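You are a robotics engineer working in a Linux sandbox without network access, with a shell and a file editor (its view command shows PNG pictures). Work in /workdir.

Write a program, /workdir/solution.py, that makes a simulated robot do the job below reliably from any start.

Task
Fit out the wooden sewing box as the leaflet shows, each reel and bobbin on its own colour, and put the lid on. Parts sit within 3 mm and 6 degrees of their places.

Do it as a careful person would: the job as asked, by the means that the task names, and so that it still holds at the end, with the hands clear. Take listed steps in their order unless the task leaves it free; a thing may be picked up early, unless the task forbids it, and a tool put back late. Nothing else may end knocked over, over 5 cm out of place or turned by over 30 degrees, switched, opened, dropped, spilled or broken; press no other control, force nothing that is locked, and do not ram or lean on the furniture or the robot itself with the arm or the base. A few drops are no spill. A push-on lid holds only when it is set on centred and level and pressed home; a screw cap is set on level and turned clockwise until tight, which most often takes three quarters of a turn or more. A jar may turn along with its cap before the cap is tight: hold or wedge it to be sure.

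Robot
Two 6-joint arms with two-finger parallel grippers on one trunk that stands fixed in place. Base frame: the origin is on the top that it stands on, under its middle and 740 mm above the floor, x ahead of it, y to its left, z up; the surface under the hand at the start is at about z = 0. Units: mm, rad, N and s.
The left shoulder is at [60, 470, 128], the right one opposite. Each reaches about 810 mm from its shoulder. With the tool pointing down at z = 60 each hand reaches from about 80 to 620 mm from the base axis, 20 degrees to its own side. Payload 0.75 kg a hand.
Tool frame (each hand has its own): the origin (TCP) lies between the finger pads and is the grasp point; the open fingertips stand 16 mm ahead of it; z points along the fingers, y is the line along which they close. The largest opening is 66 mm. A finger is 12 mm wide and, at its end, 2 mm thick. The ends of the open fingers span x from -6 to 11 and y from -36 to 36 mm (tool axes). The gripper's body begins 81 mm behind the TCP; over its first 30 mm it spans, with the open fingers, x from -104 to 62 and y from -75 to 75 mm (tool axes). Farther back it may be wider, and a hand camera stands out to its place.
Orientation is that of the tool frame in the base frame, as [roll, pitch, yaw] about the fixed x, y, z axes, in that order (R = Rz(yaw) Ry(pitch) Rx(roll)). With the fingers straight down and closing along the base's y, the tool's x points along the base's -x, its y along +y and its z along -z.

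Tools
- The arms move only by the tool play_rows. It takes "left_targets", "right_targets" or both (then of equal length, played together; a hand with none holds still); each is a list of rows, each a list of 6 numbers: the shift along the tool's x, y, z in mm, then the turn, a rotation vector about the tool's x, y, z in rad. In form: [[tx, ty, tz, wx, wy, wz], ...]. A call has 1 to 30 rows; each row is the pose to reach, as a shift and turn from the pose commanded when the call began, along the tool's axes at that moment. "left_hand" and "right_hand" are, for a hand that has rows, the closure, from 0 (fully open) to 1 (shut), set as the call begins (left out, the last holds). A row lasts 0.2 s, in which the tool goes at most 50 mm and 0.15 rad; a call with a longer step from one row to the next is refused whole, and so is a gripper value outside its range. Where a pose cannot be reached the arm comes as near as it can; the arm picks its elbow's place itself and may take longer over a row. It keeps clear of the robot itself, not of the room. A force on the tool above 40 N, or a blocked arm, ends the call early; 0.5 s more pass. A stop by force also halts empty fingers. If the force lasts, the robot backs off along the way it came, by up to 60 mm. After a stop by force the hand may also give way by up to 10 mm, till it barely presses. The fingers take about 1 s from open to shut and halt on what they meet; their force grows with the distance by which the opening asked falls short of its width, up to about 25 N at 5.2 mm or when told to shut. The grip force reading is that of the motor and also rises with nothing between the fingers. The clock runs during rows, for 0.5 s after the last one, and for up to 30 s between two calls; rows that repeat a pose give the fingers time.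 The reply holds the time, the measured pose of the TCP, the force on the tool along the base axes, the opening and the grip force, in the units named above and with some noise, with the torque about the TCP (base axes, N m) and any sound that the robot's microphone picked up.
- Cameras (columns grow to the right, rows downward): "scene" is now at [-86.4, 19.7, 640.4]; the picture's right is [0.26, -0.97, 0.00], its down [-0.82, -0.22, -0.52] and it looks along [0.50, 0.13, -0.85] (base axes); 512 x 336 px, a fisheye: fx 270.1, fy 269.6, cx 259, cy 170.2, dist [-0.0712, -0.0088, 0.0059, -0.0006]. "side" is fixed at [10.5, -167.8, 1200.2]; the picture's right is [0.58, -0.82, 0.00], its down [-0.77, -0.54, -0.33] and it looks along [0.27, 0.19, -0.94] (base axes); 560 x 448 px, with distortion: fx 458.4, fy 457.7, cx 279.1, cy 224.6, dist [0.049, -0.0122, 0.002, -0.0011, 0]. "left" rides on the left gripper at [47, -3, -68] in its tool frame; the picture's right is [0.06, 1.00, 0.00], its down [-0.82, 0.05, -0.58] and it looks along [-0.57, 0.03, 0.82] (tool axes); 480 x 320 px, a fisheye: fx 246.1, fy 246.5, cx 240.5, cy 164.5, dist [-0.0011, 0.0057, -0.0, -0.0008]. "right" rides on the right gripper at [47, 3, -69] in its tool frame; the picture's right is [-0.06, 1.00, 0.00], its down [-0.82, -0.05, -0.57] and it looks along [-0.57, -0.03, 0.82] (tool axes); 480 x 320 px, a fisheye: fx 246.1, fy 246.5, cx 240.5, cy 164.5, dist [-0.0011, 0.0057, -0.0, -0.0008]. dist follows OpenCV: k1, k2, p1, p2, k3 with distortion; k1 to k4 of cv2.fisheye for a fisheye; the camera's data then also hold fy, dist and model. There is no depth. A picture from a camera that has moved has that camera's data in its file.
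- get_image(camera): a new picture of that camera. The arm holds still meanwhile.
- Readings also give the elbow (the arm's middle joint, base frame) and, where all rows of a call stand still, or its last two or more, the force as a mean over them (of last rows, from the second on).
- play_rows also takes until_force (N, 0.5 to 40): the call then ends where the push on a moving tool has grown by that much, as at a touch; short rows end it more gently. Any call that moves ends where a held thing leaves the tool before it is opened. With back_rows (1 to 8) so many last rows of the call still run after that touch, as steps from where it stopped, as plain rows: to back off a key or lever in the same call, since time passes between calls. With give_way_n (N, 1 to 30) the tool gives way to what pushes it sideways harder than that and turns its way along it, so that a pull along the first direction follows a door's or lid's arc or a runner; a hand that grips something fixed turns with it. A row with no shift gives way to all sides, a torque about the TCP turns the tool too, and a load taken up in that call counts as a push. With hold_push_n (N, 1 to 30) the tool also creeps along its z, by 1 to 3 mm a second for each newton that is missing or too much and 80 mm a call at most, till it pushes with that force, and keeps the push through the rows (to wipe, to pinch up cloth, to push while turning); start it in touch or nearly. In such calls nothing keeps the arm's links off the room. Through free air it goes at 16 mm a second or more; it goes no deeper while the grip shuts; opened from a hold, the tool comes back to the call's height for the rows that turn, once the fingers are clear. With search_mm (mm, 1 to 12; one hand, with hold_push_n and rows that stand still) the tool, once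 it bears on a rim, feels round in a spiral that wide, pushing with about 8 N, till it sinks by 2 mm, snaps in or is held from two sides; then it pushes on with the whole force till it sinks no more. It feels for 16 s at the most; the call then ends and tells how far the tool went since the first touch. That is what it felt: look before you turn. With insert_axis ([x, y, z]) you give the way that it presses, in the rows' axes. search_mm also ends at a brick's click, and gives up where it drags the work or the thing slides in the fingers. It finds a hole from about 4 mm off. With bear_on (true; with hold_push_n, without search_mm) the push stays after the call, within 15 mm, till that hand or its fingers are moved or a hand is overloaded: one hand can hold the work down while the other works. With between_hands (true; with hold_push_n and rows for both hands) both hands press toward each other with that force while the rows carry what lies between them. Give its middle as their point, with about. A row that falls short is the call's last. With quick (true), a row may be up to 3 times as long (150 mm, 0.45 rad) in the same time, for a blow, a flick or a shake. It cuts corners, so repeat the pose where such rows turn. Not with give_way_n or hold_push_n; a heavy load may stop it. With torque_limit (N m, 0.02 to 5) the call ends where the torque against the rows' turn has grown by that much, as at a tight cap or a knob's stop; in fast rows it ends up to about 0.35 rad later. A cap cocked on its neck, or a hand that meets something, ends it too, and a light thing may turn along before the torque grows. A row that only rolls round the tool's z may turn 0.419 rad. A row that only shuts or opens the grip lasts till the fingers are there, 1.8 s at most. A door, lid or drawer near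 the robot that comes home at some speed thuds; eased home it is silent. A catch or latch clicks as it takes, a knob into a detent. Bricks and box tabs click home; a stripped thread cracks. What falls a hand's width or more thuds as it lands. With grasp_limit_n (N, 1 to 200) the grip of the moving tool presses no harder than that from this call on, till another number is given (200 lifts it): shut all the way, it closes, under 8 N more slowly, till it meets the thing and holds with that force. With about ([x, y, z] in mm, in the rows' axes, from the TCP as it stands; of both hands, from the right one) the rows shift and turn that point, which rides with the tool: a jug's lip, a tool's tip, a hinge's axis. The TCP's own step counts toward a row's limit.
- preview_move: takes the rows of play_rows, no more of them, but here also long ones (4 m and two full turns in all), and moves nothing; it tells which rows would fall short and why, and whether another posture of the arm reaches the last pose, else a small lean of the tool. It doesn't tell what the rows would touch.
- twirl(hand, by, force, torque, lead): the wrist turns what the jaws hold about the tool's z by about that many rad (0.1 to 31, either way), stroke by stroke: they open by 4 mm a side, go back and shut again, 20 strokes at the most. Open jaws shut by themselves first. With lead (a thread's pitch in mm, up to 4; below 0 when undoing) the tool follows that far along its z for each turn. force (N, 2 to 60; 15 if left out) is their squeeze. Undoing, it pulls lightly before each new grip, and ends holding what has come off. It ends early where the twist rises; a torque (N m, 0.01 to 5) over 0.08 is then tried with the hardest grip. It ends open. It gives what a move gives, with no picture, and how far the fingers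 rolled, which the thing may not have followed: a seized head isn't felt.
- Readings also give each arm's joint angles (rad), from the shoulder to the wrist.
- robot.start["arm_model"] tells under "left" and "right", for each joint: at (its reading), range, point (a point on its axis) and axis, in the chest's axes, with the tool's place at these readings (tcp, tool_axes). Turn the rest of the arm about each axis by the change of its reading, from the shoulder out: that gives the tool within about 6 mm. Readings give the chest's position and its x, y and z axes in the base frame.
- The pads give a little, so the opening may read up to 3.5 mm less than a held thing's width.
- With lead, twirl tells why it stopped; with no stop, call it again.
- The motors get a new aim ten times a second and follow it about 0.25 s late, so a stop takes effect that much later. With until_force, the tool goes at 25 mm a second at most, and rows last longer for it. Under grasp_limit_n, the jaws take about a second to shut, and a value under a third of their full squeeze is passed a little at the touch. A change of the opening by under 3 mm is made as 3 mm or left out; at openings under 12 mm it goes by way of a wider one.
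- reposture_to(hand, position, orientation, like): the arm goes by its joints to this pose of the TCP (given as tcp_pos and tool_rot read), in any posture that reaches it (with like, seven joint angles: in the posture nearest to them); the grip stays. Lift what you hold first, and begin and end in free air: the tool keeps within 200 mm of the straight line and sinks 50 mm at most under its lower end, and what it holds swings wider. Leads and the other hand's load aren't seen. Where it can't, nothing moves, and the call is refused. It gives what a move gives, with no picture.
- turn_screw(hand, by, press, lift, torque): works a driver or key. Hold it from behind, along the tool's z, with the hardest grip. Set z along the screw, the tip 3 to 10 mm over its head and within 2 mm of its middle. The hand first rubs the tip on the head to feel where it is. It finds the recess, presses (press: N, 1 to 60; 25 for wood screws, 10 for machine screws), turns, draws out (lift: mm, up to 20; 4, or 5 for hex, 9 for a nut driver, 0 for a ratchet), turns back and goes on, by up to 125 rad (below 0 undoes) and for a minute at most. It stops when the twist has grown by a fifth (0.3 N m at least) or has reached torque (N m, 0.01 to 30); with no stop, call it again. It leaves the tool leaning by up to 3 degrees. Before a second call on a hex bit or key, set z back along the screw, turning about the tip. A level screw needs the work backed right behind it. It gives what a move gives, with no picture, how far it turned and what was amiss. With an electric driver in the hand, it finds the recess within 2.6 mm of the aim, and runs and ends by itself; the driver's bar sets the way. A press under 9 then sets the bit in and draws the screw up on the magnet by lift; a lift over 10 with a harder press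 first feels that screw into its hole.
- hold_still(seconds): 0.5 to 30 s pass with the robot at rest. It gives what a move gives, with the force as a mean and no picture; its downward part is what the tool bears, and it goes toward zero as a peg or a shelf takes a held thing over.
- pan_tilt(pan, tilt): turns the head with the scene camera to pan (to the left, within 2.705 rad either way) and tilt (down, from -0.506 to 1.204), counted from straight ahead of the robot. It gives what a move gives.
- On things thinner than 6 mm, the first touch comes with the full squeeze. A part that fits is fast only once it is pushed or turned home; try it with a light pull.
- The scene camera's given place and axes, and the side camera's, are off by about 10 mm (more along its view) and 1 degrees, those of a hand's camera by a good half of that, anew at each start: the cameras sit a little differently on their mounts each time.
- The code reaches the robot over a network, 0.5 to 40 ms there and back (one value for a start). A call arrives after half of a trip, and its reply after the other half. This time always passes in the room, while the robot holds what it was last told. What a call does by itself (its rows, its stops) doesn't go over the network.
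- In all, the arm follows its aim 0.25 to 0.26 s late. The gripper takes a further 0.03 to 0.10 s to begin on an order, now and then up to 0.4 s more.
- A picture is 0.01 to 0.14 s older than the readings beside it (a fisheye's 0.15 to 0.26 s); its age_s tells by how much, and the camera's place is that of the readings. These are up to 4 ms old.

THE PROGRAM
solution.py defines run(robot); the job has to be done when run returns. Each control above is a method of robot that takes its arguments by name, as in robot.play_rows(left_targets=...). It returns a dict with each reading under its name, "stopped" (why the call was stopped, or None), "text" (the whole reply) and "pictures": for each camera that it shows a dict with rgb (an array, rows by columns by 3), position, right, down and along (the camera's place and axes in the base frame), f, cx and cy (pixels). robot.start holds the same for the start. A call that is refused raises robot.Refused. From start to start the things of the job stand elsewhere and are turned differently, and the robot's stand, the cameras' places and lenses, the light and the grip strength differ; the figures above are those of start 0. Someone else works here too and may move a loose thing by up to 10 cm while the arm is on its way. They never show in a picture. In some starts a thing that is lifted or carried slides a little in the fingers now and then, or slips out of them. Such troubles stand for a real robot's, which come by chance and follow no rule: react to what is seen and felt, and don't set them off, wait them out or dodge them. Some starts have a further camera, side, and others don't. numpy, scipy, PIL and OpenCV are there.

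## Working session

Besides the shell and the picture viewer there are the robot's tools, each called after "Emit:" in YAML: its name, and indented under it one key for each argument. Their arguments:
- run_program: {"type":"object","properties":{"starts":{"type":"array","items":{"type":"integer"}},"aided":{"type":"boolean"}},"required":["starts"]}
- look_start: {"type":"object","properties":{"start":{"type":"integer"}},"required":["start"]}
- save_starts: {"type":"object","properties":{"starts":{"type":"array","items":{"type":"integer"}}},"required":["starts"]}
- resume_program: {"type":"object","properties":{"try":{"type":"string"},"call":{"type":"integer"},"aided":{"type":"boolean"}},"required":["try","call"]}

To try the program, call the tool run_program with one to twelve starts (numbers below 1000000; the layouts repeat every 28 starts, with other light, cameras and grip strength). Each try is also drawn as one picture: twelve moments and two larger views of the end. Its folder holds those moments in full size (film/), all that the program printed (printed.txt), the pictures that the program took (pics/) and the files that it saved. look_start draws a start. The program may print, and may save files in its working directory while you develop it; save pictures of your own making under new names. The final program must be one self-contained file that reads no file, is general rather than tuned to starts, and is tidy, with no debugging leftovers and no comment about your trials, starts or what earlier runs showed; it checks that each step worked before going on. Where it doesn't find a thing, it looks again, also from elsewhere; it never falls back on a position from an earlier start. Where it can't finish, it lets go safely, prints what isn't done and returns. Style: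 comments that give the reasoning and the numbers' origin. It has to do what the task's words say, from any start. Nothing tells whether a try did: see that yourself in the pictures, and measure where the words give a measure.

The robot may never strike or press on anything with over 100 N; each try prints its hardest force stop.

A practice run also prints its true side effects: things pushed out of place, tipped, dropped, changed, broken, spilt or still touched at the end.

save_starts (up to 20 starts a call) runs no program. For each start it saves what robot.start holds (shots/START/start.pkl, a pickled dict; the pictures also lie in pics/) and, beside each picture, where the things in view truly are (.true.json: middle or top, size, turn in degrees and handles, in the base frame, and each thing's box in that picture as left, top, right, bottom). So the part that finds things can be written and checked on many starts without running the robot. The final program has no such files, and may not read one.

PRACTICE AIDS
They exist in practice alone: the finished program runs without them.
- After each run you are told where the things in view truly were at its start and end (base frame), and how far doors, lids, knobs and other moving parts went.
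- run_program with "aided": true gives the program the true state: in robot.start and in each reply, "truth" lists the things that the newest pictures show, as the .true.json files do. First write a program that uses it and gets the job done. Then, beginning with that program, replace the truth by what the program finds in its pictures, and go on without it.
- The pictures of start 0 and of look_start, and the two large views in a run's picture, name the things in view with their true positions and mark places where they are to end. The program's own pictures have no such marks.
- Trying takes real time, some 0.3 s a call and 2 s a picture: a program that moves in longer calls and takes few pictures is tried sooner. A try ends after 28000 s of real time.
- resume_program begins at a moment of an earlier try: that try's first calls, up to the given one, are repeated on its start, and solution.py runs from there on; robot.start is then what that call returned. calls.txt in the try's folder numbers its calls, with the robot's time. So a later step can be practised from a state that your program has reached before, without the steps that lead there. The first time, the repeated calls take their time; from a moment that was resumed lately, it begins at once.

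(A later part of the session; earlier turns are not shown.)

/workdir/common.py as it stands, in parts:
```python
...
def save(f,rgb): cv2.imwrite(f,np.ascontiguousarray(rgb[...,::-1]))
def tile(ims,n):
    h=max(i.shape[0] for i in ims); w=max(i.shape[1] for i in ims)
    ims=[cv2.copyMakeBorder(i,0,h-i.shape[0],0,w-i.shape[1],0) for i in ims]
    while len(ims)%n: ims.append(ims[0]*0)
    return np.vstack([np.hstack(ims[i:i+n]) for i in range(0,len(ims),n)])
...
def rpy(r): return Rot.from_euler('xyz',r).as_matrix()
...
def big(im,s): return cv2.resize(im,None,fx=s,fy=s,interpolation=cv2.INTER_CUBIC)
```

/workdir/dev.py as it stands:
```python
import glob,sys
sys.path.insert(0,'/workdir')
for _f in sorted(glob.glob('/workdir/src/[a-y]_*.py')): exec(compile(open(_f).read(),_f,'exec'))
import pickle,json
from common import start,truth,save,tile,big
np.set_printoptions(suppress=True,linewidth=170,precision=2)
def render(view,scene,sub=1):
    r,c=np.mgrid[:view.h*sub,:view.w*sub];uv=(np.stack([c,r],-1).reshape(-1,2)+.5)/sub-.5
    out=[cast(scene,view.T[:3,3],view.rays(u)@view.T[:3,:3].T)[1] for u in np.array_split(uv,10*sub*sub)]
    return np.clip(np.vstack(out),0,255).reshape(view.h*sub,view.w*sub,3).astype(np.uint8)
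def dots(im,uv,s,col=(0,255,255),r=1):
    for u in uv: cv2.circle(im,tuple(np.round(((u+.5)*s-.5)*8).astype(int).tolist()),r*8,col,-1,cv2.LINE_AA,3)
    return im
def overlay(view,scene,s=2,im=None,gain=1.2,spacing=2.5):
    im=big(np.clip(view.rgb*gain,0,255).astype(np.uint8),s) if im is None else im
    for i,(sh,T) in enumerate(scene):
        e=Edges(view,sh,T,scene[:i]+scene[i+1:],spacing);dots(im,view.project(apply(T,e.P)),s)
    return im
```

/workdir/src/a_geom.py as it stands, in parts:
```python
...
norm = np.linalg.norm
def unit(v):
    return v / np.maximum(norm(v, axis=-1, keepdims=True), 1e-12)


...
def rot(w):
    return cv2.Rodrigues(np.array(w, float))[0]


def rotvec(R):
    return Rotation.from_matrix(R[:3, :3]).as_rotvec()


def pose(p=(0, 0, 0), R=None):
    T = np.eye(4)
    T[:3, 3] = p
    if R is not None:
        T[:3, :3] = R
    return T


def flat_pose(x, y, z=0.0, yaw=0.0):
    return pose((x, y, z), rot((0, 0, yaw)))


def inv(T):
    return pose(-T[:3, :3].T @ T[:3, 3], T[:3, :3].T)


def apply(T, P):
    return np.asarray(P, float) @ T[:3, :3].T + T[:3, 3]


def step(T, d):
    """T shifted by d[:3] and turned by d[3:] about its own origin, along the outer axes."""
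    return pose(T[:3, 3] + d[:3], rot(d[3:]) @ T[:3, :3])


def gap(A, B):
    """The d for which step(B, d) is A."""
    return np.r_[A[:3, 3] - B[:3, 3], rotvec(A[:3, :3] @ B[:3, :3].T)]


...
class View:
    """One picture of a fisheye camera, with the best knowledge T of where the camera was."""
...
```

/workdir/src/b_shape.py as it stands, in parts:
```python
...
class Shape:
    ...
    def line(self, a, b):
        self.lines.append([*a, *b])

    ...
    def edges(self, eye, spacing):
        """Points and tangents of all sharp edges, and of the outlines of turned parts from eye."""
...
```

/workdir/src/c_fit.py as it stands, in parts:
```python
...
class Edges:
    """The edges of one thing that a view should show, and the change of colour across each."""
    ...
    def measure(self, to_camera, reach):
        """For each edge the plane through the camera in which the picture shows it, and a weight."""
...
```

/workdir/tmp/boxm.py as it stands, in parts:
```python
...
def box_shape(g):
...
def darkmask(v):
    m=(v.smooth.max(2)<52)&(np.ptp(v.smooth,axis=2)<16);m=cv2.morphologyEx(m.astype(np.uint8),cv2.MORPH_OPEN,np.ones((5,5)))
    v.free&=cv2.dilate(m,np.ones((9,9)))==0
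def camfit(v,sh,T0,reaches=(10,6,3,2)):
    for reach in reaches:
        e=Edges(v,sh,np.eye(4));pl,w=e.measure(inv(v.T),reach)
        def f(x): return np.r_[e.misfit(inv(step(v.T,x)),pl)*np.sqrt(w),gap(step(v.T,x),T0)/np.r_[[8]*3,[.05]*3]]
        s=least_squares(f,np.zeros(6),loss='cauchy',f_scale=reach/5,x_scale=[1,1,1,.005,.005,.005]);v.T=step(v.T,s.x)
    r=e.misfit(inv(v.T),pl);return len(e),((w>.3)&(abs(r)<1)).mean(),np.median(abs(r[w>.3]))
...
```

View /workdir/tmp/a.png

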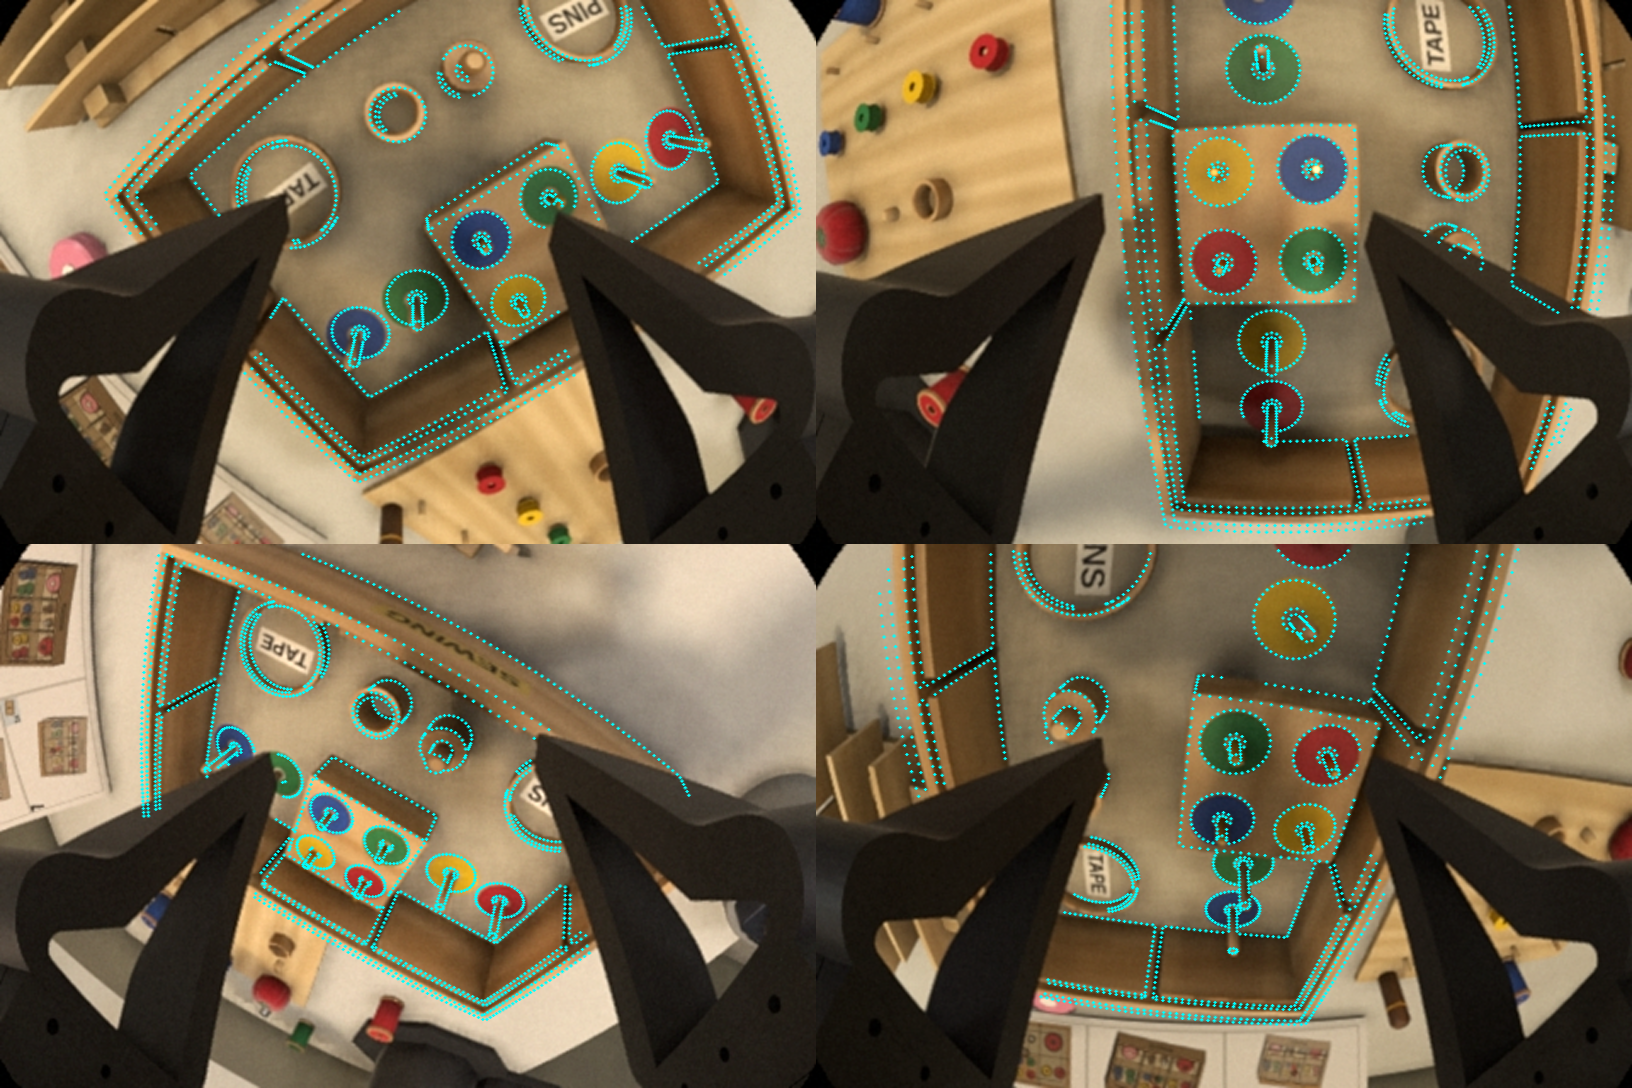

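```bash
cd /workdir; cat > tmp/balib.py <<'E'
from scipy.spatial import cKDTree
def bundle(views,maker,G,fixed=(),reaches=(5,4,3,2.5,2,2),posesig=(8,.05),others=None,spacing=2.5,verbose=True):
    """views have .T = camera in object frame"""
    G=dict(G);keys=[k for k in G if k not in fixed];T0=[v.T.copy() for v in views];G0=dict(G)
    for reach in reaches:
        Gj={k:x+1e-3*np.sin(1+i*7.3) for i,(k,x) in enumerate(G.items())}
        sh=maker(Gj);alts=[maker(dict(Gj,**{k:Gj[k]+1e-6})) for k in keys];data=[]
        for j,v in enumerate(views):
            e=Edges(v,sh,np.eye(4),others(j) if others else (),spacing=spacing)
            pl,w=e.measure(inv(v.T),reach)
            Pall=sh.edges(v.T[:3,3],spacing)[0];ix=cKDTree(Pall).query(e.P)[1]
            dP=np.stack([(a.edges(v.T[:3,3],spacing)[0][ix]-Pall[ix])/1e-6 for a in alts],2).astype(np.float32)
            data.append([e.P.copy(),pl,w,dP])
        for it in range(4):
            n=len(keys);H=np.eye(n)/25;b=np.array([(G0[k]-G[k]) for k in keys])/25;back=[];rs=[]
            for j,(v,(P,pl,w,dP)) in enumerate(zip(views,data)):
                d=P-v.T[:3,3];m=pl@v.T[:3,:3].T*v.f/norm(d,axis=1)[:,None];r=(m*d).sum(1);W=w/(1+(r/(reach/5))**2);rs.append(abs(r[w>.3]))
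                A=np.c_[-m,np.cross(m,d)];B=np.einsum('ni,nik->nk',m,dP);pr=1/np.repeat(posesig,3)**2
                Haa=A.T*W@A+np.diag(pr);Hab=A.T*W@B;ba=-A.T*W@r-pr*gap(v.T,T0[j]);K=np.linalg.inv(Haa)
                H+=B.T*W@B-Hab.T@K@Hab;b+=-B.T*W@r-Hab.T@K@ba;back.append((K,Hab,ba))
            x=np.linalg.solve(H,b)
            for k,xx in zip(keys,x):G[k]+=xx
            for v,dd,(K,Hab,ba) in zip(views,data,back): v.T=step(v.T,K@(ba-Hab@x));dd[0]+=dd[3]@x
        if verbose:print('reach',reach,'median',np.median(np.concatenate(rs)),np.mean(np.concatenate(rs)<1))
    print({k:round(float(x),2) for k,x in G.items()});return G
E
cat > tmp/ba2.py <<'E'
exec(open('dev.py').read());exec(open('tmp/boxm.py').read());exec(open('tmp/balib.py').read())
L=pickle.load(open('runs/005_start0/log.pkl','rb'))['log'];Ts=pickle.load(open('tmp/Ts.pkl','rb'));V=[]
for l,(T,r) in list(zip(L,Ts))[:53]:
    v=View(l['pic']);darkmask(v);v.T=T
    if r[1]>.4:V.append(v)
G.update(H=62,lz=54,hh=28,hh2=46)
G=bundle(V,box_shape,G,fixed=('X','Y'),spacing=3.5)
pickle.dump((G,[v.T for v in V]),open('tmp/G.pkl','wb'));print(len(V))
sh=box_shape(G);ims=[]
for i in(6,23): ims+=[big(V[i].rgb,1.7),overlay(V[i],[(sh,np.eye(4))],1.7)]
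save('tmp/a.png',tile(ims,2))
E
time python3 tmp/ba2.py
```

```text
reach 5 median 0.23147265139912443 0.8610644257703082
reach 4 median 0.15490844393879044 0.9396943573667712
reach 3 median 0.14906831204547188 0.9533256228804422
reach 2.5 median 0.14683840175391083 0.9594703761354009
reach 2 median 0.1440113871311226 0.9681117380592863
reach 2 median 0.14359387314559058 0.9681573029235576
{'X': 140.0, 'Y': 96.0, 'H': 65.42, 'wx': 134.71, 'wy': 90.58, 'lx': 129.97, 'ly': 85.95, 'lz': 59.78, 'fz': 7.96, 'sl': 2.15, 'sx': 44.01, 'sy': -0.08, 'rx1': 107.97, 'rx2': 68.01, 'ry': 43.88, 'rr': 17.14, 'rh': 5.3, 'pr': 2.91, 'ph': 39.83, 'bx': 37.86, 'by0': 6.08, 'by1': 81.81, 'bz': 35.59, 'ox': 19.03, 'oy0': 25.04, 'oy1': 63.03, 'orr': 13.71, 'oh': 4.23, 'qr': 2.38, 'qh': 47.87, 'ax': -87.99, 'ay': -43.96, 'ar0': 25.38, 'ar1': 29.07, 'ah': 16.5, 'tx': 88.02, 'ty': -43.97, 'tr0': 25.43, 'tr1': 29.11, 'th': 16.6, 'nx': 20.01, 'ny': -44.04, 'nr0': 10.28, 'nr1': 13.43, 'nh': 28.15, 'hx': -20.09, 'hy': -44.02, 'hr': 11.86, 'hh': 27.47, 'hr2': 5.03, 'hh2': 44.93}
53
real	0m17.205s
user	0m18.379s
sys	0m0.348s
```

View /workdir/tmp/a.png

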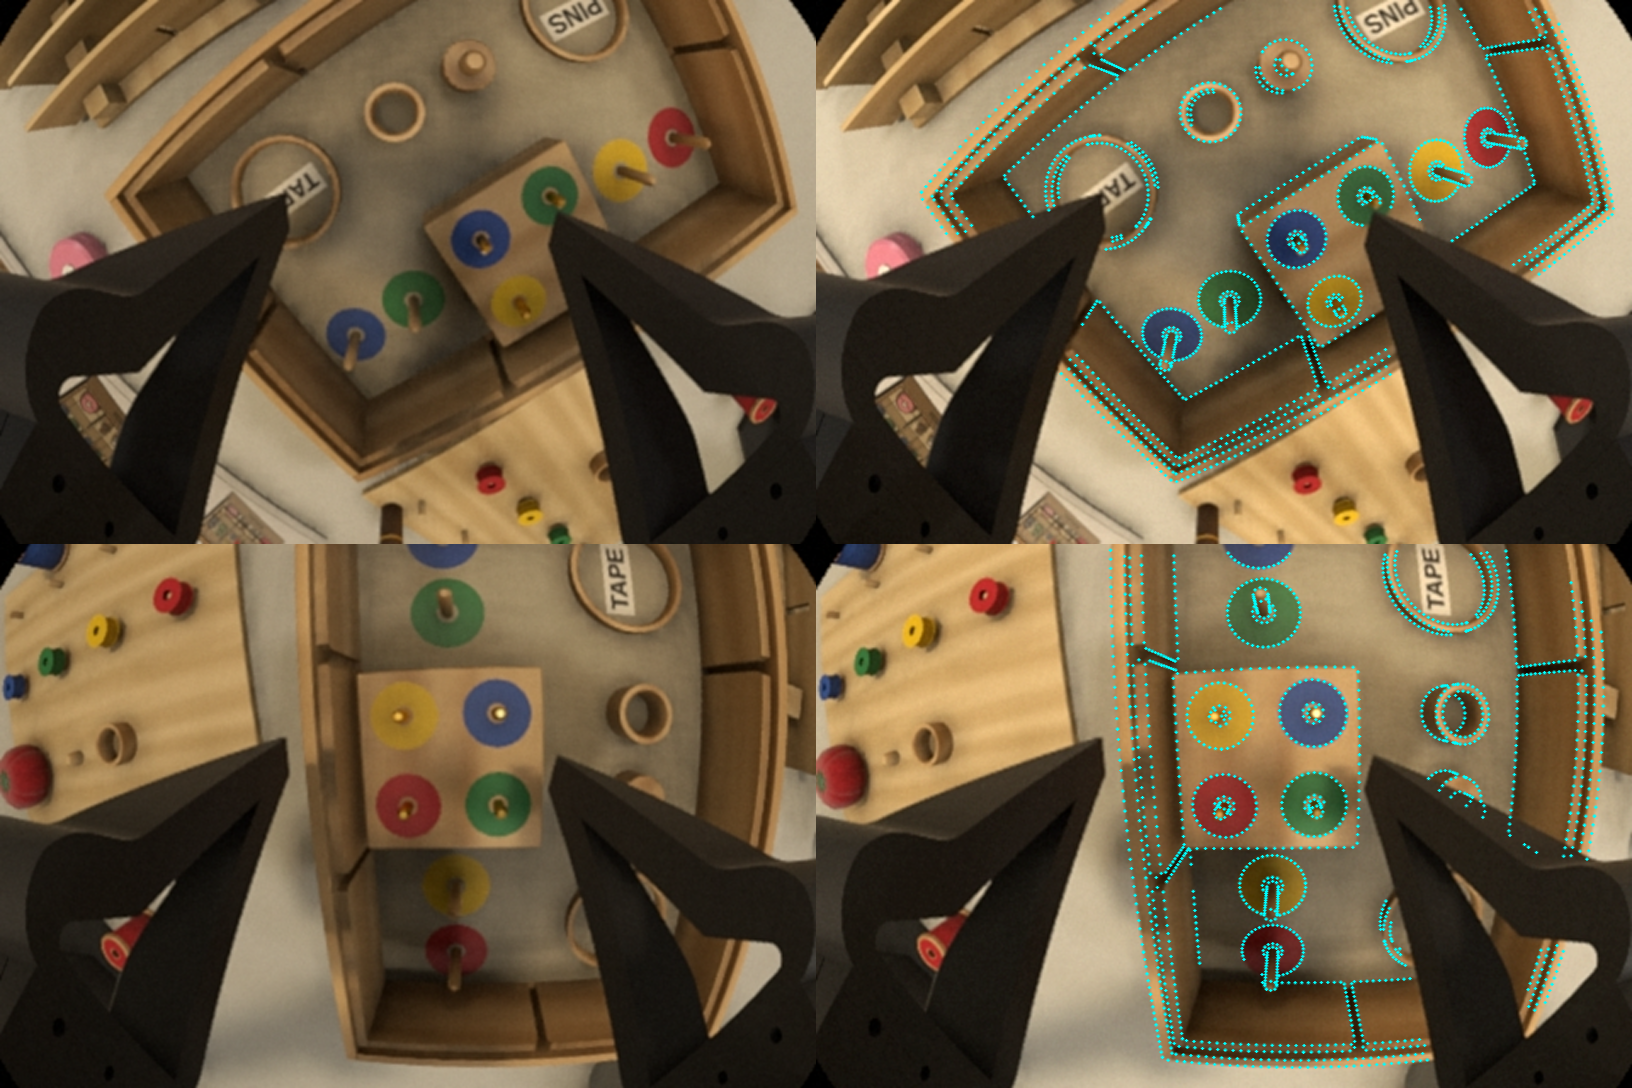

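```bash
cd /workdir; cat > tmp/kin.py <<'E'
from common import rpy
SH=dict(left=np.array([60,470,128.]),right=np.array([60,-470,128.]))
class Kin:
    def __init__(s,st,side):
        m=st['arm_model'][side];k=[0,1,3,4,5,6];s.q0=np.array(m['at'])[k];s.pt=np.array(m['point'])[k]+[0,0,128];s.ax=unit(np.array(m['axis'])[k])
        u,_,vt=np.linalg.svd(np.array(m['tool_axes']).T);s.T0=pose(np.array(m['tcp'])+[0,0,128],u@vt)
    def chain(s,q):
        T=np.eye(4);P=[];A=[]
        for j in range(6):
            P.append(apply(T,s.pt[j]));A.append(T[:3,:3]@s.ax[j]);R=rot(s.ax[j]*(q[j]-s.q0[j]));T=T@pose(s.pt[j]-R@s.pt[j],R)
        return T@s.T0,np.array(P),np.array(A)
    def fk(s,q): return s.chain(q)[0]
    def ik(s,T,q):
        q=q.copy()
        for _ in range(15):
            F,P,A=s.chain(q);J=np.c_[np.cross(A,F[:3,3]-P),A].T;q+=np.linalg.solve(J,gap(T,F))
        return q
def qof(o,side): return np.array(o[side+'_joint angles'])[[0,1,3,4,5,6]]
def Tof(o,side): return pose(o[side+'_tcp_pos'],rpy(o[side+'_tool_rot']))
E
cat > tmp/k1.py <<'E'
exec(open('dev.py').read());exec(open('tmp/kin.py').read())
D=pickle.load(open('runs/005_start0/log.pkl','rb'));L=D['log'];G,Ts=pickle.load(open('tmp/G.pkl','rb'));TB=flat_pose(238,85,0,-5*DEG)
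for side in('left','right'):
    K=Kin(D['start'],side);z=K.chain(np.zeros(6));print(z[0],z[1],z[2].round(3),sep='\n')
    rows=[]
    for l,T in zip(L,Ts):
        if l['side']!=side:continue
        q=qof(l['o'],side);Tr=Tof(l['o'],side);qc=K.ik(pose(l['p'],l['R']),q);v=View(l['pic'])
        qr=K.ik(Tr,q);M=inv(Tr)@v.T;qt=K.ik(TB@T@inv(M),q)
        rows.append(np.r_[q,(qr-q)*1e3,(qr-qc)*1e3,(qt-qr)*1e3])
    print(M)
    for r in rows[::2]:print(r[:6],r[6:12].round(0).astype(int),r[12:18].round(0).astype(int),r[18:].round(0).astype(int))
E
python3 tmp/k1.py
```

```text
[[  1.     0.    -0.   119.42]
 [ -0.     1.    -0.   470.01]
 [  0.     0.     1.   927.73]
 [  0.     0.     0.     1.  ]]
[[ 60.   470.    80.  ]
 [ 60.   470.   128.  ]
 [119.52 469.97 428.  ]
 [119.51 470.04 628.06]
 [119.53 470.03 728.02]
 [119.48 469.97 832.73]]
[[ 0.  0. -1.]
 [-0.  1.  0.]
 [-0.  1.  0.]
 [ 0.  0. -1.]
 [ 0.  1.  0.]
 [ 0.  0. -1.]]
[[  0.06  -0.82  -0.57  46.97]
 [  1.     0.05   0.03  -2.96]
 [ -0.    -0.57   0.82 -68.85]
 [  0.     0.     0.     1.  ]]
[ 1.16  0.32  1.48 -0.12  1.27  0.09] [ 1  0 -2  0  2  0] [  4  -1  -5 -15  13   6] [ 20 -14   6 -18 -10  18]
[ 1.13  0.53  0.85 -0.12  1.75  0.66] [-1  1 -2  0  2  0] [  6   1   9 -12   5   2] [ 19  -5  -6 -21  -5  18]
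[1.26 0.32 1.27 0.2  1.62 1.46] [ 0  1 -1 -1  0 -2] [  3   4   3 -16   1  -3] [ 15  13 -37 -20   9  17]
[0.98 0.29 1.51 0.25 1.3  1.75] [ 1  1 -1  0  0  0] [  8  -3  14 -14  -4   1] [ 12   5 -24 -22   7  14]
[ 1.13  0.26  1.38 -0.01  1.44  2.63] [ 1 -1  3 -1 -3 -1] [  6  -2  12 -17  -8   5] [  8   8 -29 -16  13   7]
[ 1.11  0.45  1.03 -0.1   1.69  2.06] [-1  1  0 -1  1  0] [  5  39  -4 -15   4   9] [ 12  17 -43 -19  18   9]
[1.13 0.31 1.48 0.19 1.33 1.39] [ 1 -1  2 -2 -2  0] [  8  -3  10 -18  -2  15] [ 15   5 -24 -21   5  17]
[0.94 0.35 1.35 0.19 1.77 0.58] [ 1 -2  2  0 -2  1] [  8  25 -11 -12  -2  11] [ 18   1 -17 -15  -1  17]
[1.04 0.53 0.99 0.02 1.92 0.02] [ 1  0  0 -1  1  0] [  7  -2  11 -12  -2   9] [ 16  -7  -5 -13  -6  16]
[ 1.06  0.34  1.49 -0.32  1.51 -0.61] [ 0 -1 -1 -1  1  0] [  1  -2  -6 -10  11   5] [ 19 -14   6 -11  -5  15]
[ 1.3   0.54  0.96 -0.31  1.91 -1.12] [ 0 -1  0  0  0  1] [  2  34   8 -13  -3   7] [ 11 -11  -3  -7  -2  11]
[ 1.1   0.42  1.08  0.1   1.6  -1.92] [ 0  0  1  0 -1  0] [  3   4   2 -15   4   8] [ -1 -14   8  -7  -8   1]
[ 1.3   0.15  1.42 -0.19  1.5  -2.39] [-1 -1  1 -1  1  1] [  9   1  11 -17  -3  16] [  3  -5 -13  -9   4   1]
[ 1.2   0.17  1.75 -0.01  1.25  1.21] [ 0 -1  1 -1 -1  1] [  3  26   1 -16   6   9] [ 23   5 -23 -20   5  22]
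[[   1.     -0.     -0.    119.45]
 [   0.      1.      0.   -470.04]
 [   0.     -0.      1.    927.88]
 [   0.      0.      0.      1.  ]]
[[  60.   -470.     80.  ]
 [  60.   -470.    128.  ]
 [ 119.54 -470.02  428.06]
 [ 119.59 -470.02  628.07]
 [ 119.51 -469.97  728.07]
 [ 119.53 -470.01  832.87]]
[[ 0.  0.  1.]
 [ 0.  1.  0.]
 [ 0.  1. -0.]
 [-0.  0.  1.]
 [ 0.  1. -0.]
 [-0.  0.  1.]]
[[ -0.06  -0.82  -0.57  46.73]
 [  1.    -0.05  -0.03   3.18]
 [  0.    -0.57   0.82 -68.11]
 [  0.     0.     0.     1.  ]]
[ 1.21  0.9   0.23 -0.01  2.02  0.11] [ 0 -6 13 -1 -6  1] [-29742  13113 -16413 -19050  -2831   8762] [  13 -100  194  -38  -67    9]
[ 1.18  0.27  1.39 -0.03  1.13 -0.23] [ 1 -1  0 -1 -1  1] [  -77 -1597  3089   -20 -1815   378] [  9   0 -12 -38  39 -11]
[ 1.34  0.33  1.45 -0.21  1.16 -0.55] [ 1 -1  1  1 -1  3] [-149 -482  810   18 -597  506] [ 13  -1 -14 -42  43  -9]
[ 1.26  0.31  1.42 -0.35  1.25 -1.2 ] [ 1  0  0 -1  0  1] [-170 -860 1602   95 -866  748] [ 15   2 -17 -49  41  -6]
[ 1.12  0.49  1.03  0.02  1.35 -2.16] [ 0  1  0 -1  0  1] [   9791    1724  -21783  804765  -16713 -935383] [ 11  11 -33 -53  49  -6]
[ 1.    0.22  1.66 -0.16  0.95 -1.62] [ 0  0 -1  0 -1  0] [-215 -702 1253   79 -808  469] [ 11   2 -20 -49  45  -8]
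[ 1.1   0.27  1.39  0.22  1.23 -1.06] [ 1  0 -2 -1  1 -1] [  -3233 -158337  318053   54425  110275  123361] [  6   7 -26 -48  54  -6]
[ 1.1   0.1   1.67  0.12  1.06 -0.36] [ 0 -1  1  0 -1  2] [-188 -717 1265   94 -880  279] [  5   1 -15 -38  43 -14]
[1.18 0.47 1.27 0.05 1.36 0.4 ] [ 0  2 -1  0  2 -1] [-44520  -5207  18165  40037 -15449 -27353] [  9   9 -29 -40  45  -8]
[0.84 0.17 1.86 0.32 0.71 0.56] [ 0  0 -2 -1  1  3] [-248 -578 1121  252 -830   73] [  4   4 -19 -29  43 -25]
[0.82 0.35 1.4  0.46 1.32 1.23] [0 0 1 0 1 0] [ -304  1604 -3371   604  1392   689] [  6  15 -36 -46  45   0]
[1.14 0.23 1.35 0.1  1.03 2.37] [-1 -1  1  0 -1 -2] [ -214 -6938 13603 -6251 -7041 -6023] [  6   2 -18 -41  33 -10]
[ 1.04 -0.07  1.84  0.21  0.77  2.86] [ 0  0 -1  1  2 -1] [-190 -657 1110   68 -806  212] [ -1  -3  -7 -36  30 -20]
```

```bash
cd /workdir; cat > tmp/k2.py <<'E'
exec(open('dev.py').read());exec(open('tmp/kin.py').read());exec(open('tmp/boxm.py').read())
D=pickle.load(open('runs/005_start0/log.pkl','rb'));L=D['log'];G,Ts=pickle.load(open('tmp/G.pkl','rb'));TB=flat_pose(238,85,0,-5*DEG)
sh=box_shape(G)
for l in L[53:]:
    v=View(l['pic']);darkmask(v);v.T=Ts[52];camfit(v,sh,v.T,(10,10,6,3,2,2));Ts.append(v.T)
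def grav(K,q):
    F,P,A=K.chain(q)
    C=[(P[1]+P[2])/2,(P[2]+P[4])/2,P[4]+(P[5]-P[4])*.6,apply(F,[-15,0,-90])];m=[.8,.75,.3,.7];first=[1,2,4,5]
    return np.array([sum(mm*9.81e-3*np.cross(c-P[j],-UP)@A[j] for c,mm,f in zip(C,m,first) if j<=f) for j in range(6)])
for side in('left','right'):
  K=Kin(D['start'],side);S=[]
  for l,T in zip(L,Ts):
    if l['side']!=side:continue
    Tr=Tof(l['o'],side);q=K.ik(Tr,qof(l['o'],side));M=inv(Tr)@View(l['pic']).T;S.append((q,M,TB@T,grav(K,q),View(l['pic']).T))
  dq=np.sign(np.diff([s[0] for s in S],axis=0,prepend=[S[0][0]]))
  for mode in range(3):
    def res(x,pr=True):
        r=[]
        for (q,M,T,g,Tc),sg in list(zip(S,dq))[:26]:
            F=K.fk(q+x[:6]+(mode>0)*x[15:21]*g+(mode>1)*x[21:27]*sg)@M@pose(x[6:9],rot(x[9:12]))
            d=gap(flat_pose(x[12],x[13],0,x[14])@T,F);r.append(np.r_[d[:3],d[3:]*200])
        r=np.array(r)
        return np.r_[r.ravel(),x[:6]/.05*.3,x[6:9]/5*.3,x[9:12]/.01*.3,x[12:14]*.3/3,x[14]/.01*.3,x[15:21]/.05*.3,x[21:]/.01*.3] if pr else r
    s=least_squares(res,np.zeros(27));x=s.x;r=res(x,False)
    print(side,mode,'rms',r.std(0),'\n  off',x[:6]*1e3,'mount',x[6:9],x[9:12]/DEG,'box',x[12:15],'\n  comp',x[15:21]*1e3,'back',x[21:]*1e3)
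  if side=='left':
    for q,M,T,g,Tc in S[26:]: d=gap(T,Tc);print(d[:3],d[3:]/DEG,(q-S[26][0])*1e3)
E
python3 tmp/k2.py
```

```text
left 0 rms [0.32 0.42 0.32 0.27 0.16 0.26] 
  off [  7.99   3.45  -6.73 -15.21 -10.09   1.85] mount [-2.97  0.8  -4.5 ] [-0.31  0.07  0.09] box [ 1.38  0.68 -0.01] 
  comp [0. 0. 0. 0. 0. 0.] back [0. 0. 0. 0. 0. 0.]
left 1 rms [0.31 0.4  0.28 0.26 0.2  0.26] 
  off [  8.24   7.29 -10.93 -15.33  -9.85   1.52] mount [-2.98  0.83 -4.57] [-0.3   0.08  0.08] box [ 1.38  0.41 -0.01] 
  comp [-0.   -0.38  0.7   4.55  0.84 -8.7 ] back [0. 0. 0. 0. 0. 0.]
left 2 rms [0.29 0.37 0.28 0.26 0.2  0.23] 
  off [  8.44   9.64 -11.63 -15.24 -10.79   1.  ] mount [-2.96  1.06 -4.95] [-0.3   0.08  0.07] box [ 1.42  0.19 -0.01] 
  comp [  0.    -0.55   0.81   3.82   0.08 -23.46] back [-0.37  0.   -0.11 -0.12  0.17 -0.72]
[-4.21 -6.7   3.58] [-0.35 -1.33 -0.44] [0. 0. 0. 0. 0. 0.]
[-4.45 -6.56  3.55] [-0.33 -1.33 -0.44] [-0.75 -1.22 -0.14  0.73 -0.53 -1.  ]
[-4.34 -6.44  3.55] [-0.36 -1.32 -0.44] [-1.03 -2.65  0.05 -0.87 -0.93 -0.73]
[-4.44 -6.36  3.57] [-0.31 -1.33 -0.44] [-2.18 -3.23 -0.61 -0.12 -1.56 -1.14]
[-4.5  -6.23  3.62] [-0.34 -1.34 -0.45] [-1.28 -5.64  2.69 -0.39 -4.69 -2.28]
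[-4.38 -6.17  3.6 ] [-0.34 -1.32 -0.44] [-0.5  -7.11  3.3  -0.37 -3.82 -1.53]
[-4.24 -6.18  3.66] [-0.31 -1.31 -0.43] [-0.15 -8.47  5.54 -0.36 -4.69 -1.17]
[-4.32 -6.1   3.61] [-0.35 -1.31 -0.44] [-0.34 -9.51  5.5   0.39 -5.5  -1.61]
[-4.26 -6.32  3.55] [-0.34 -1.34 -0.44] [  0.22 -10.1    4.18  -1.15  -5.2    0.65]
[-4.26 -6.28  3.49] [-0.33 -1.33 -0.43] [  0.99 -10.67  -4.14  -1.04   9.06  -0.99]
[-4.17 -6.19  3.77] [-0.37 -1.32 -0.4 ] [ -0.29 -11.56  -1.32   0.32  -2.02  -2.62]
[-4.39 -6.14  3.6 ] [-0.36 -1.3  -0.44] [ -0.19 -10.51   4.95  -0.03 -16.95  -2.25]
[-4.41 -5.98  3.81] [-0.36 -1.33 -0.44] [-21.17  -9.24   3.89   0.53 -19.29 -22.23]
[-4.39 -6.14  3.65] [-0.35 -1.32 -0.43] [ -2.29  -9.23  11.4   -0.61 -20.59  -2.87]
[-4.5  -6.36  3.37] [-0.36 -1.29 -0.46] [ -6.67 -15.12  44.15  -0.43 -29.14  -7.1 ]
[-4.43 -6.34  3.58] [-0.38 -1.32 -0.43] [ -2.64 -14.36  16.28  -0.08 -24.44  -2.4 ]
right 0 rms [0.4  0.41 0.39 0.23 0.18 0.22] 
  off [ 14.86   6.57  -5.98 -49.77  22.38   8.24] mount [ 0.97  3.01 -5.13] [0.27 0.26 0.27] box [-2.2   2.68 -0.01] 
  comp [0. 0. 0. 0. 0. 0.] back [0. 0. 0. 0. 0. 0.]
right 1 rms [0.38 0.41 0.35 0.23 0.17 0.22] 
  off [ 14.93   9.12  -4.85 -49.55  21.97   8.29] mount [ 0.98  2.99 -5.15] [0.29 0.27 0.26] box [-2.17  2.77 -0.01] 
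  comp [-0.   -0.27 -0.46  3.65  2.01  7.79] back [0. 0. 0. 0. 0. 0.]
right 2 rms [0.37 0.37 0.31 0.28 0.18 0.22] 
  off [ 15.19   7.34 -14.62 -49.71  23.11   8.92] mount [ 0.94  2.95 -5.09] [0.29 0.27 0.25] box [-2.22  2.91 -0.01] 
  comp [-0.   -0.01  1.71  3.95 -1.07 10.7 ] back [ 0.08 -0.03  0.63  0.06 -0.18 -0.03]
```

```bash
cd /workdir; cat > explib2.py <<'E'
import pickle
np.set_printoptions(suppress=True,linewidth=170,precision=2)
def rpy(r): return Rotation.from_euler('xyz',r).as_matrix()
DOWN=np.diag([-1.,1,-1])
def down(yaw=0,pitch=0,roll=0): return rot([0,0,yaw])@rot([0,pitch,0])@rot([roll,0,0])@DOWN
LOG=[]
class A:
    def __init__(s,robot,side):
        s.r=robot;s.side=side;s.K=Kin(robot.start,side);s.take(robot.start);s.C=s.T.copy();s.qc=s.q.copy()
    def take(s,o):
        s.o=o;s.T=Tof(o,s.side);s.q=s.K.ik(s.T,qof(o,s.side))
    def repost(s,T):
        o=s.r.reposture_to(hand=s.side,position=T[:3,3].tolist(),orientation=Rotation.from_matrix(T[:3,:3]).as_euler('xyz').tolist());s.take(o);s.C=T;s.qc=s.K.ik(T,s.q);return o
    def play(s,Ts,**kw):
        rows=[np.r_[(inv(s.C)@T)[:3,3],rotvec(inv(s.C)@T)].tolist() for T in Ts]
        o=s.r.play_rows(**{s.side+'_targets':rows},**kw);s.take(o);s.C=Ts[-1];s.qc=s.K.ik(s.C,s.q);return o
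    def qplay(s,qs,**kw): return s.play([s.K.fk(q) for q in qs],**kw)
    def go(s,T,hand=None,st=35,**kw):
        d=gap(T,s.C);n=int(max(1,np.ceil(norm(d[:3])/st),np.ceil(norm(d[3:])/.14)));Ts=[step(s.C,d*(i+1)/n) for i in range(n)]
        if hand is not None:kw[s.side+'_hand']=hand
        for i in range(0,n,30):o=s.play(Ts[i:i+30],**kw)
        if norm(gap(s.T,T)[:3])>20 or o['stopped']: print('FAR',T[:3,3],gap(s.T,T),o['text'])
        return o
    def grip(s,h,**kw): return s.play([s.C],**{s.side+'_hand':h},**kw)
    def snap(s,tag=None):
        o=s.r.get_image(camera=s.side)
        LOG.append(dict(side=s.side,pic=o['pictures'][s.side],o={k:v for k,v in s.o.items() if k not in('pictures','truth','arm_model')},tag=tag,truth=o.get('truth')))
E
mk(){ cat src/a_geom.py > solution.py; grep -v '^from common' tmp/kin.py >> solution.py; cat explib2.py >> solution.py; }; mk; cat >> solution.py <<'E'
def run(robot):
    rng=np.random.default_rng(0);out=[]
    for side,ps in(('left',[(238,85,130),(300,0,110),(250,300,130)]),('right',[(300,-100,120)])):
        a=A(robot,side)
        for n,p in enumerate(ps):
            T=pose(p,down(-1 if side=='left' else 1,-.25 if n==1 else 0))
            o=a.repost(T)
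            if n==0:print(o['text'])
            q0=a.qc.copy();sc=np.array([.5,1,1,1,1,1])*1e-3*np.array([1,-1,1,1,1,1])
            seq=list(range(0,48,6))+list(range(48,-48,-6))+list(range(-48,49,6))
            for k in seq:
                o=a.qplay([q0+sc*k]);out.append(('ramp',side,n,a.qc,a.q,o['time_s'],o[side+'_force']))
            for amp in (1,.7):
              for rep in range(6):
                qt=q0+rng.uniform(-.02,.02,6)
                Aj=np.array([8,30,22,12,16,14])*1e-3*amp*np.array([1,-1,1,1,1,1])
                o=a.qplay([qt+Aj*(-1)**(i//2)*(1-(i//2)/12) for i in range(24)]+[qt]);out.append(('dither%g'%amp,side,n,a.qc,a.q,o['time_s'],o[side+'_force']))
        a.repost(pose((350,400 if side=='left' else -400,250),down()))
    print(robot.preview_move(left_targets=[[0,0,10,0,0,0],[-600,0,0,0,0,0]]))
    pickle.dump(dict(out=out,start=robot.start),open('log.pkl','wb'))
E
```

```text
(no output)
```

Emit:
run_program:
  starts: [0,13]

```text
start 0: the program ran to its end; ended at 397 s after 219 calls; force stops 0; side effects: none; picture: runs/006_start0/film.png
truly, at the start (base frame, mm): wooden sewing box middle [238.0, 85.0, 34.0], turned -5.0 degrees; long divider middle [296.0, -140.0, 30.0], turned -13.0 degrees; short divider middle [303.0, -109.0, 30.0], turned -13.0 degrees; short divider middle [310.0, -78.0, 30.0], turned -13.0 degrees; red cotton reel middle [151.0, 360.0, 22.0], turned -7.0 degrees; red plastic bobbin middle [354.0, 265.0, 21.0], turned -90.0 degrees; blue cotton reel middle [444.0, 389.0, 30.0], turned 32.0 degrees; blue plastic bobbin middle [354.0, 445.0, 21.0], turned -90.0 degrees; green cotton reel middle [229.0, 552.0, 22.0], turned -65.0 degrees; green plastic bobbin middle [354.0, 385.0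, 21.0], turned -90.0 degrees; yellow cotton reel middle [560.0, 431.0, 22.0], turned 176.0 degrees; yellow plastic bobbin middle [354.0, 325.0, 21.0], turned -90.0 degrees; pincushion middle [282.0, 443.0, 26.0], turned -90.0 degrees; round tape measure middle [471.0, -34.0, 11.0], turned 32.0 degrees; silver thimble middle [292.0, 556.0, 11.0], turned -156.0 degrees; needle case middle [440.0, 257.0, 33.0], turned 51.0 degrees
truly, at the end (base frame, mm): wooden sewing box middle [238.0, 85.0, 34.0], turned -5.0 degrees; long divider middle [296.0, -140.0, 30.0], turned -13.0 degrees; short divider middle [303.0, -109.0, 30.0], turned -13.0 degrees; short divider middle [310.0, -78.0, 30.0], turned -13.0 degrees; red cotton reel middle [151.0, 360.0, 22.0], turned -7.0 degrees; red plastic bobbin middle [354.0, 265.0, 21.0], turned -90.0 degrees; blue cotton reel middle [444.0, 389.0, 30.0], turned 32.0 degrees; blue plastic bobbin middle [354.0, 445.0, 21.0], turned -90.0 degrees; green cotton reel middle [229.0, 552.0, 22.0], turned -65.0 degrees; green plastic bobbin middle [354.0, 385.0, 21.0], turned -90.0 degrees; yellow cotton reel middle [560.0, 431.0, 22.0], turned 176.0 degrees; yellow plastic bobbin middle [354.0, 325.0, 21.0], turned -90.0 degrees; pincushion middle [282.0, 443.0, 26.0], turned -90.0 degrees; round tape measure middle [471.0, -34.0, 11.0], turned 32.0 degrees; silver thimble middle [292.0, 556.0, 11.0], turned -156.0 degrees; needle case middle [440.0, 257.0, 33.0], turned 51.0 degrees
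time_s: 2.0
left_tcp_pos: [239.3, 85.9, 129.9]
left_tool_rot: [3.14, -0.009, 2.14]
left_force: [0.7, -0.9, 2.8]
left_moment: [0.18, 0.07, -0.04]
left_grip_width: 65.9
left_gripper_force: 0.0
left_joint angles: [1.134, 0.26, 0.0, 1.557, 0.0, 1.333, 0.131]
left_elbow: [117.1, 347.8, 403.1]
right_tcp_pos: [395.8, -469.7, 204.7]
right_tool_rot: [3.142, -0.009, 3.14]
right_force: [0.7, -1.0, 0.5]
right_moment: [0.04, 0.17, 0.01]
right_grip_width: 65.9
right_gripper_force: 0.1
right_joint angles: [0.002, -0.068, 0.0, 1.728, 0.0, 1.491, 0.003]
right_elbow: [99.0, -469.8, 431.0]
chest position: [0.0, 0.1, 128.0]
chest axes: [[1.0, 0.0, 0.0], [0.0, 1.0, 0.0], [0.0, 0.0, 1.0]]
head pan, tilt: [0.26, 1.021]
time_s: 298.3
left_tcp_pos: [347.8, 399.6, 245.9]
left_tool_rot: [3.14, -0.007, 3.133]
left_force: [-5.1, 0.8, -3.8]
left_moment: [-0.06, -0.17, 0.02]
left_grip_width: 65.9
left_gripper_force: 0.0
left_joint angles: [0.239, -0.202, 0.0, 1.733, 0.0, 1.618, 0.23]
left_elbow: [58.0, 470.0, 433.8]
right_tcp_pos: [298.5, -104.5, 115.0]
right_tool_rot: [3.14, -0.026, -2.149]
right_force: [-4.7, -5.2, 0.0]
right_moment: [-0.2, 0.09, 0.02]
right_grip_width: 65.9
right_gripper_force: 0.1
right_joint angles: [0.991, 0.325, 0.0, 1.511, 0.002, 1.332, -0.002]
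right_elbow: [143.0, -343.2, 393.1]
chest position: [0.0, 0.1, 128.0]
chest axes: [[1.0, 0.0, 0.0], [0.0, 1.0, 0.0], [0.0, 0.0, 1.0]]
head pan, tilt: [0.26, 1.021]
{'stopped': None, 'text': 'left hand would fall short: row 2 (row 2: the arm is stretched; short by 378.0 mm and 0.0 rad; no clear posture reaches the last pose from here)', 'left hand would fall short': 'row 2 (row 2: the arm is stretched; short by 378.0 mm and 0.0 rad; no clear posture reaches the last pose from here)', 'pictures': {}}

start 13: the program ran to its end; ended at 398 s after 219 calls; force stops 0; side effects: none; picture: runs/006_start13/film.png
truly, at the start (base frame, mm): wooden sewing box middle [218.0, 20.0, 34.0], turned -5.0 degrees; long divider middle [364.0, -207.0, 30.0], turned 0.0 degrees; short divider middle [364.0, -175.0, 30.0], turned 0.0 degrees; short divider middle [364.0, -143.0, 30.0], turned 0.0 degrees; red cotton reel middle [534.0, 417.0, 22.0], turned -156.0 degrees; red plastic bobbin middle [354.0, 265.0, 21.0], turned -90.0 degrees; blue cotton reel middle [159.0, 299.0, 22.0], turned 125.0 degrees; blue plastic bobbin middle [354.0, 445.0, 21.0], turned -90.0 degrees; green cotton reel middle [158.0, 361.0, 22.0], turned 28.0 degrees; green plastic bobbin middle [354.0, 385.0, 21.0], turned -90.0 degrees; yellow cotton reel middle [582.0, 350.0, 22.0], turned -128.0 degrees; yellow plastic bobbin middle [354.0, 325.0, 21.0], turned -90.0 degrees; pincushion middle [479.0, 532.0, 18.0], turned 95.0 degrees; round tape measure middle [233.0, 249.0, 17.0], turned 18.0 degrees; silver thimble middle [536.0, 299.0, 11.0], turned 172.0 degrees; needle case middle [249.0, 319.0, 33.0], turned 154.0 degrees
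truly, at the end (base frame, mm): wooden sewing box middle [218.0, 20.0, 34.0], turned -5.0 degrees; long divider middle [364.0, -207.0, 30.0], turned 0.0 degrees; short divider middle [364.0, -175.0, 30.0], turned 0.0 degrees; short divider middle [364.0, -143.0, 30.0], turned 0.0 degrees; red cotton reel middle [534.0, 417.0, 22.0], turned -156.0 degrees; red plastic bobbin middle [354.0, 265.0, 21.0], turned -90.0 degrees; blue cotton reel middle [159.0, 299.0, 22.0], turned 125.0 degrees; blue plastic bobbin middle [354.0, 445.0, 21.0], turned -90.0 degrees; green cotton reel middle [158.0, 361.0, 22.0], turned 28.0 degrees; green plastic bobbin middle [354.0, 385.0, 21.0], turned -90.0 degrees; yellow cotton reel middle [582.0, 350.0, 22.0], turned -128.0 degrees; yellow plastic bobbin middle [354.0, 325.0, 21.0], turned -90.0 degrees; pincushion middle [479.0, 532.0, 18.0], turned 95.0 degrees; round tape measure middle [233.0, 249.0, 17.0], turned 18.0 degrees; silver thimble middle [536.0, 299.0, 11.0], turned 172.0 degrees; needle case middle [249.0, 319.0, 33.0], turned 154.0 degrees
time_s: 1.5
left_tcp_pos: [239.1, 87.1, 129.9]
left_tool_rot: [3.14, -0.007, 2.15]
left_force: [0.5, 0.1, 2.8]
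left_moment: [0.18, 0.08, 0.0]
left_grip_width: 65.9
left_gripper_force: 0.0
left_joint angles: [1.134, 0.255, 0.0, 1.564, -0.002, 1.33, 0.143]
left_elbow: [116.0, 349.1, 402.9]
right_tcp_pos: [395.7, -469.8, 204.4]
right_tool_rot: [-3.138, -0.011, -3.14]
right_force: [-0.5, -0.1, 0.7]
right_moment: [0.04, 0.04, 0.01]
right_grip_width: 65.9
right_gripper_force: 0.0
right_joint angles: [0.002, -0.066, 0.0, 1.73, -0.003, 1.492, 0.0]
right_elbow: [98.9, -470.0, 431.1]
chest position: [0.0, -0.1, 127.9]
chest axes: [[1.0, 0.0, 0.0], [0.0, 1.0, 0.0], [0.0, 0.0, 1.0]]
head pan, tilt: [-0.147, 0.813]
time_s: 299.4
left_tcp_pos: [348.0, 400.3, 247.0]
left_tool_rot: [3.142, -0.003, 3.135]
left_force: [-4.6, 0.2, -3.2]
left_moment: [0.01, -0.19, -0.01]
left_grip_width: 65.9
left_gripper_force: 0.1
left_joint angles: [0.237, -0.204, 0.0, 1.733, 0.0, 1.618, 0.23]
left_elbow: [57.0, 471.0, 434.1]
right_tcp_pos: [298.8, -105.0, 113.9]
right_tool_rot: [-3.142, -0.019, -2.146]
right_force: [-4.1, -7.3, -1.7]
right_moment: [-0.11, 0.05, 0.01]
right_grip_width: 65.9
right_gripper_force: 0.0
right_joint angles: [0.991, 0.321, 0.0, 1.522, 0.0, 1.319, -0.005]
right_elbow: [143.1, -344.0, 394.2]
chest position: [0.0, -0.1, 127.9]
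chest axes: [[1.0, 0.0, 0.0], [0.0, 1.0, 0.0], [0.0, 0.0, 1.0]]
head pan, tilt: [-0.147, 0.813]
{'stopped': None, 'text': 'left hand would fall short: row 2 (row 2: the arm is stretched; short by 378.0 mm and 0.0 rad; no clear posture reaches the last pose from here)', 'left hand would fall short': 'row 2 (row 2: the arm is stretched; short by 378.0 mm and 0.0 rad; no clear posture reaches the last pose from here)', 'pictures': {}}
```

```bash
cd /workdir; ls runs; cat > tmp/p.py <<'E'
exec(open('dev.py').read())
import sys
def plot(curves,w=290,h=200,xl=(-60,60),yl=(-45,45),t=''):
    im=np.full((h,w,3),255,np.uint8);f=lambda x,y:(int((x-xl[0])/(xl[1]-xl[0])*w),int(h-(y-yl[0])/(yl[1]-yl[0])*h))
    for y in range(-40,41,10):cv2.line(im,f(xl[0],y),f(xl[1],y),(0,0,0) if y==0 else (220,220,220))
    for (X,Y),c in zip(curves,[(255,0,0),(0,0,255),(0,150,0)]):
        cv2.polylines(im,[np.array([f(*p) for p in zip(X,Y)])],False,c,1,cv2.LINE_AA)
    cv2.putText(im,t,(3,12),0,.45,(0,0,0));cv2.rectangle(im,(0,0),(w-1,h-1),(0,0,0));return im
O=[pickle.load(open(d+'/log.pkl','rb'))['out'] for d in sys.argv[1:]];ims=[]
for key in(('left',0),('left',1),('left',2),('right',0)):
    for j in range(6):
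        cs=[]
        for o in O:
            r=[x for x in o if x[0]=='ramp' and x[1:3]==key];qc=np.array([x[3][j] for x in r]);q=np.array([x[4][j] for x in r]);cs.append(((qc-qc[0])*1e3,(q-qc)*1e3))
        ims.append(plot(cs,t=f'{key} j{j} {qc[0]:.2f}'))
    for o in O:
      for k in('dither1','dither0.7'):
        e=np.array([(x[4]-x[3])*1e3 for x in o if x[0]==k and x[1:3]==key]);print(key,k,e.mean(0),e.std(0))
save('tmp/a.png',tile(ims,6))
E
python3 tmp/p.py $(ls -d runs/* | tail -2)
```

```text
002_start1
004_start0
005_start0
006_start0
006_start13
('left', 0) dither1 [ 0.31 22.08  6.41 -0.99 -0.13  0.36] [0.72 2.02 1.29 1.29 2.71 1.85]
('left', 0) dither0.7 [ 0.75 19.64  4.96 -1.14 -0.07  0.13] [0.93 2.88 2.27 1.6  1.42 2.03]
('left', 0) dither1 [ 0.71 23.15  6.59  1.74 -0.74  0.64] [1.67 2.77 3.73 1.59 1.89 2.92]
('left', 0) dither0.7 [ 0.77 20.57  5.32 -0.09  0.89  0.74] [0.66 3.48 2.68 0.69 1.36 2.22]
('left', 1) dither1 [ 0.44 20.56  9.88 -0.6  -0.2   0.95] [0.71 2.7  3.14 0.83 4.34 1.4 ]
('left', 1) dither0.7 [ 0.91 25.98  4.63  0.37  1.98  1.1 ] [0.62 2.81 1.54 1.47 1.66 2.57]
('left', 1) dither1 [-0.25 23.36  8.61  1.01 -1.74 -0.92] [1.22 2.48 2.94 1.85 2.99 2.62]
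('left', 1) dither0.7 [ 0.77 24.67  5.03  0.05  2.06 -0.21] [1.01 3.99 3.27 1.94 1.23 2.37]
('left', 2) dither1 [-0.13 11.38  7.58 -0.59 -1.43 -0.9 ] [1.44 2.95 1.52 2.46 1.97 2.78]
('left', 2) dither0.7 [-2.16 10.67  7.33  1.11 -1.39 -2.44] [3.01 2.18 1.19 1.82 2.43 4.01]
('left', 2) dither1 [-0.04 11.4   6.35 -0.57  0.97 -0.94] [1.85 1.23 1.22 1.5  2.44 4.66]
('left', 2) dither0.7 [-0.48 12.03  6.93 -1.05  0.04  1.02] [2.72 1.53 1.35 2.13 0.58 4.74]
('right', 0) dither1 [ 0.31 22.    9.07 -1.57 -2.03 -0.5 ] [1.35 1.72 1.11 1.05 1.68 2.38]
('right', 0) dither0.7 [-0.84 22.24  7.99 -1.08 -1.86 -1.38] [1.05 2.94 2.64 2.24 1.85 2.18]
('right', 0) dither1 [-0.39 21.45  6.26 -0.05  0.33 -1.21] [1.13 2.33 3.06 0.9  2.48 1.92]
('right', 0) dither0.7 [-0.36 20.52  9.92 -0.47 -1.42  0.45] [0.82 2.15 1.48 1.03 1.35 1.46]
```

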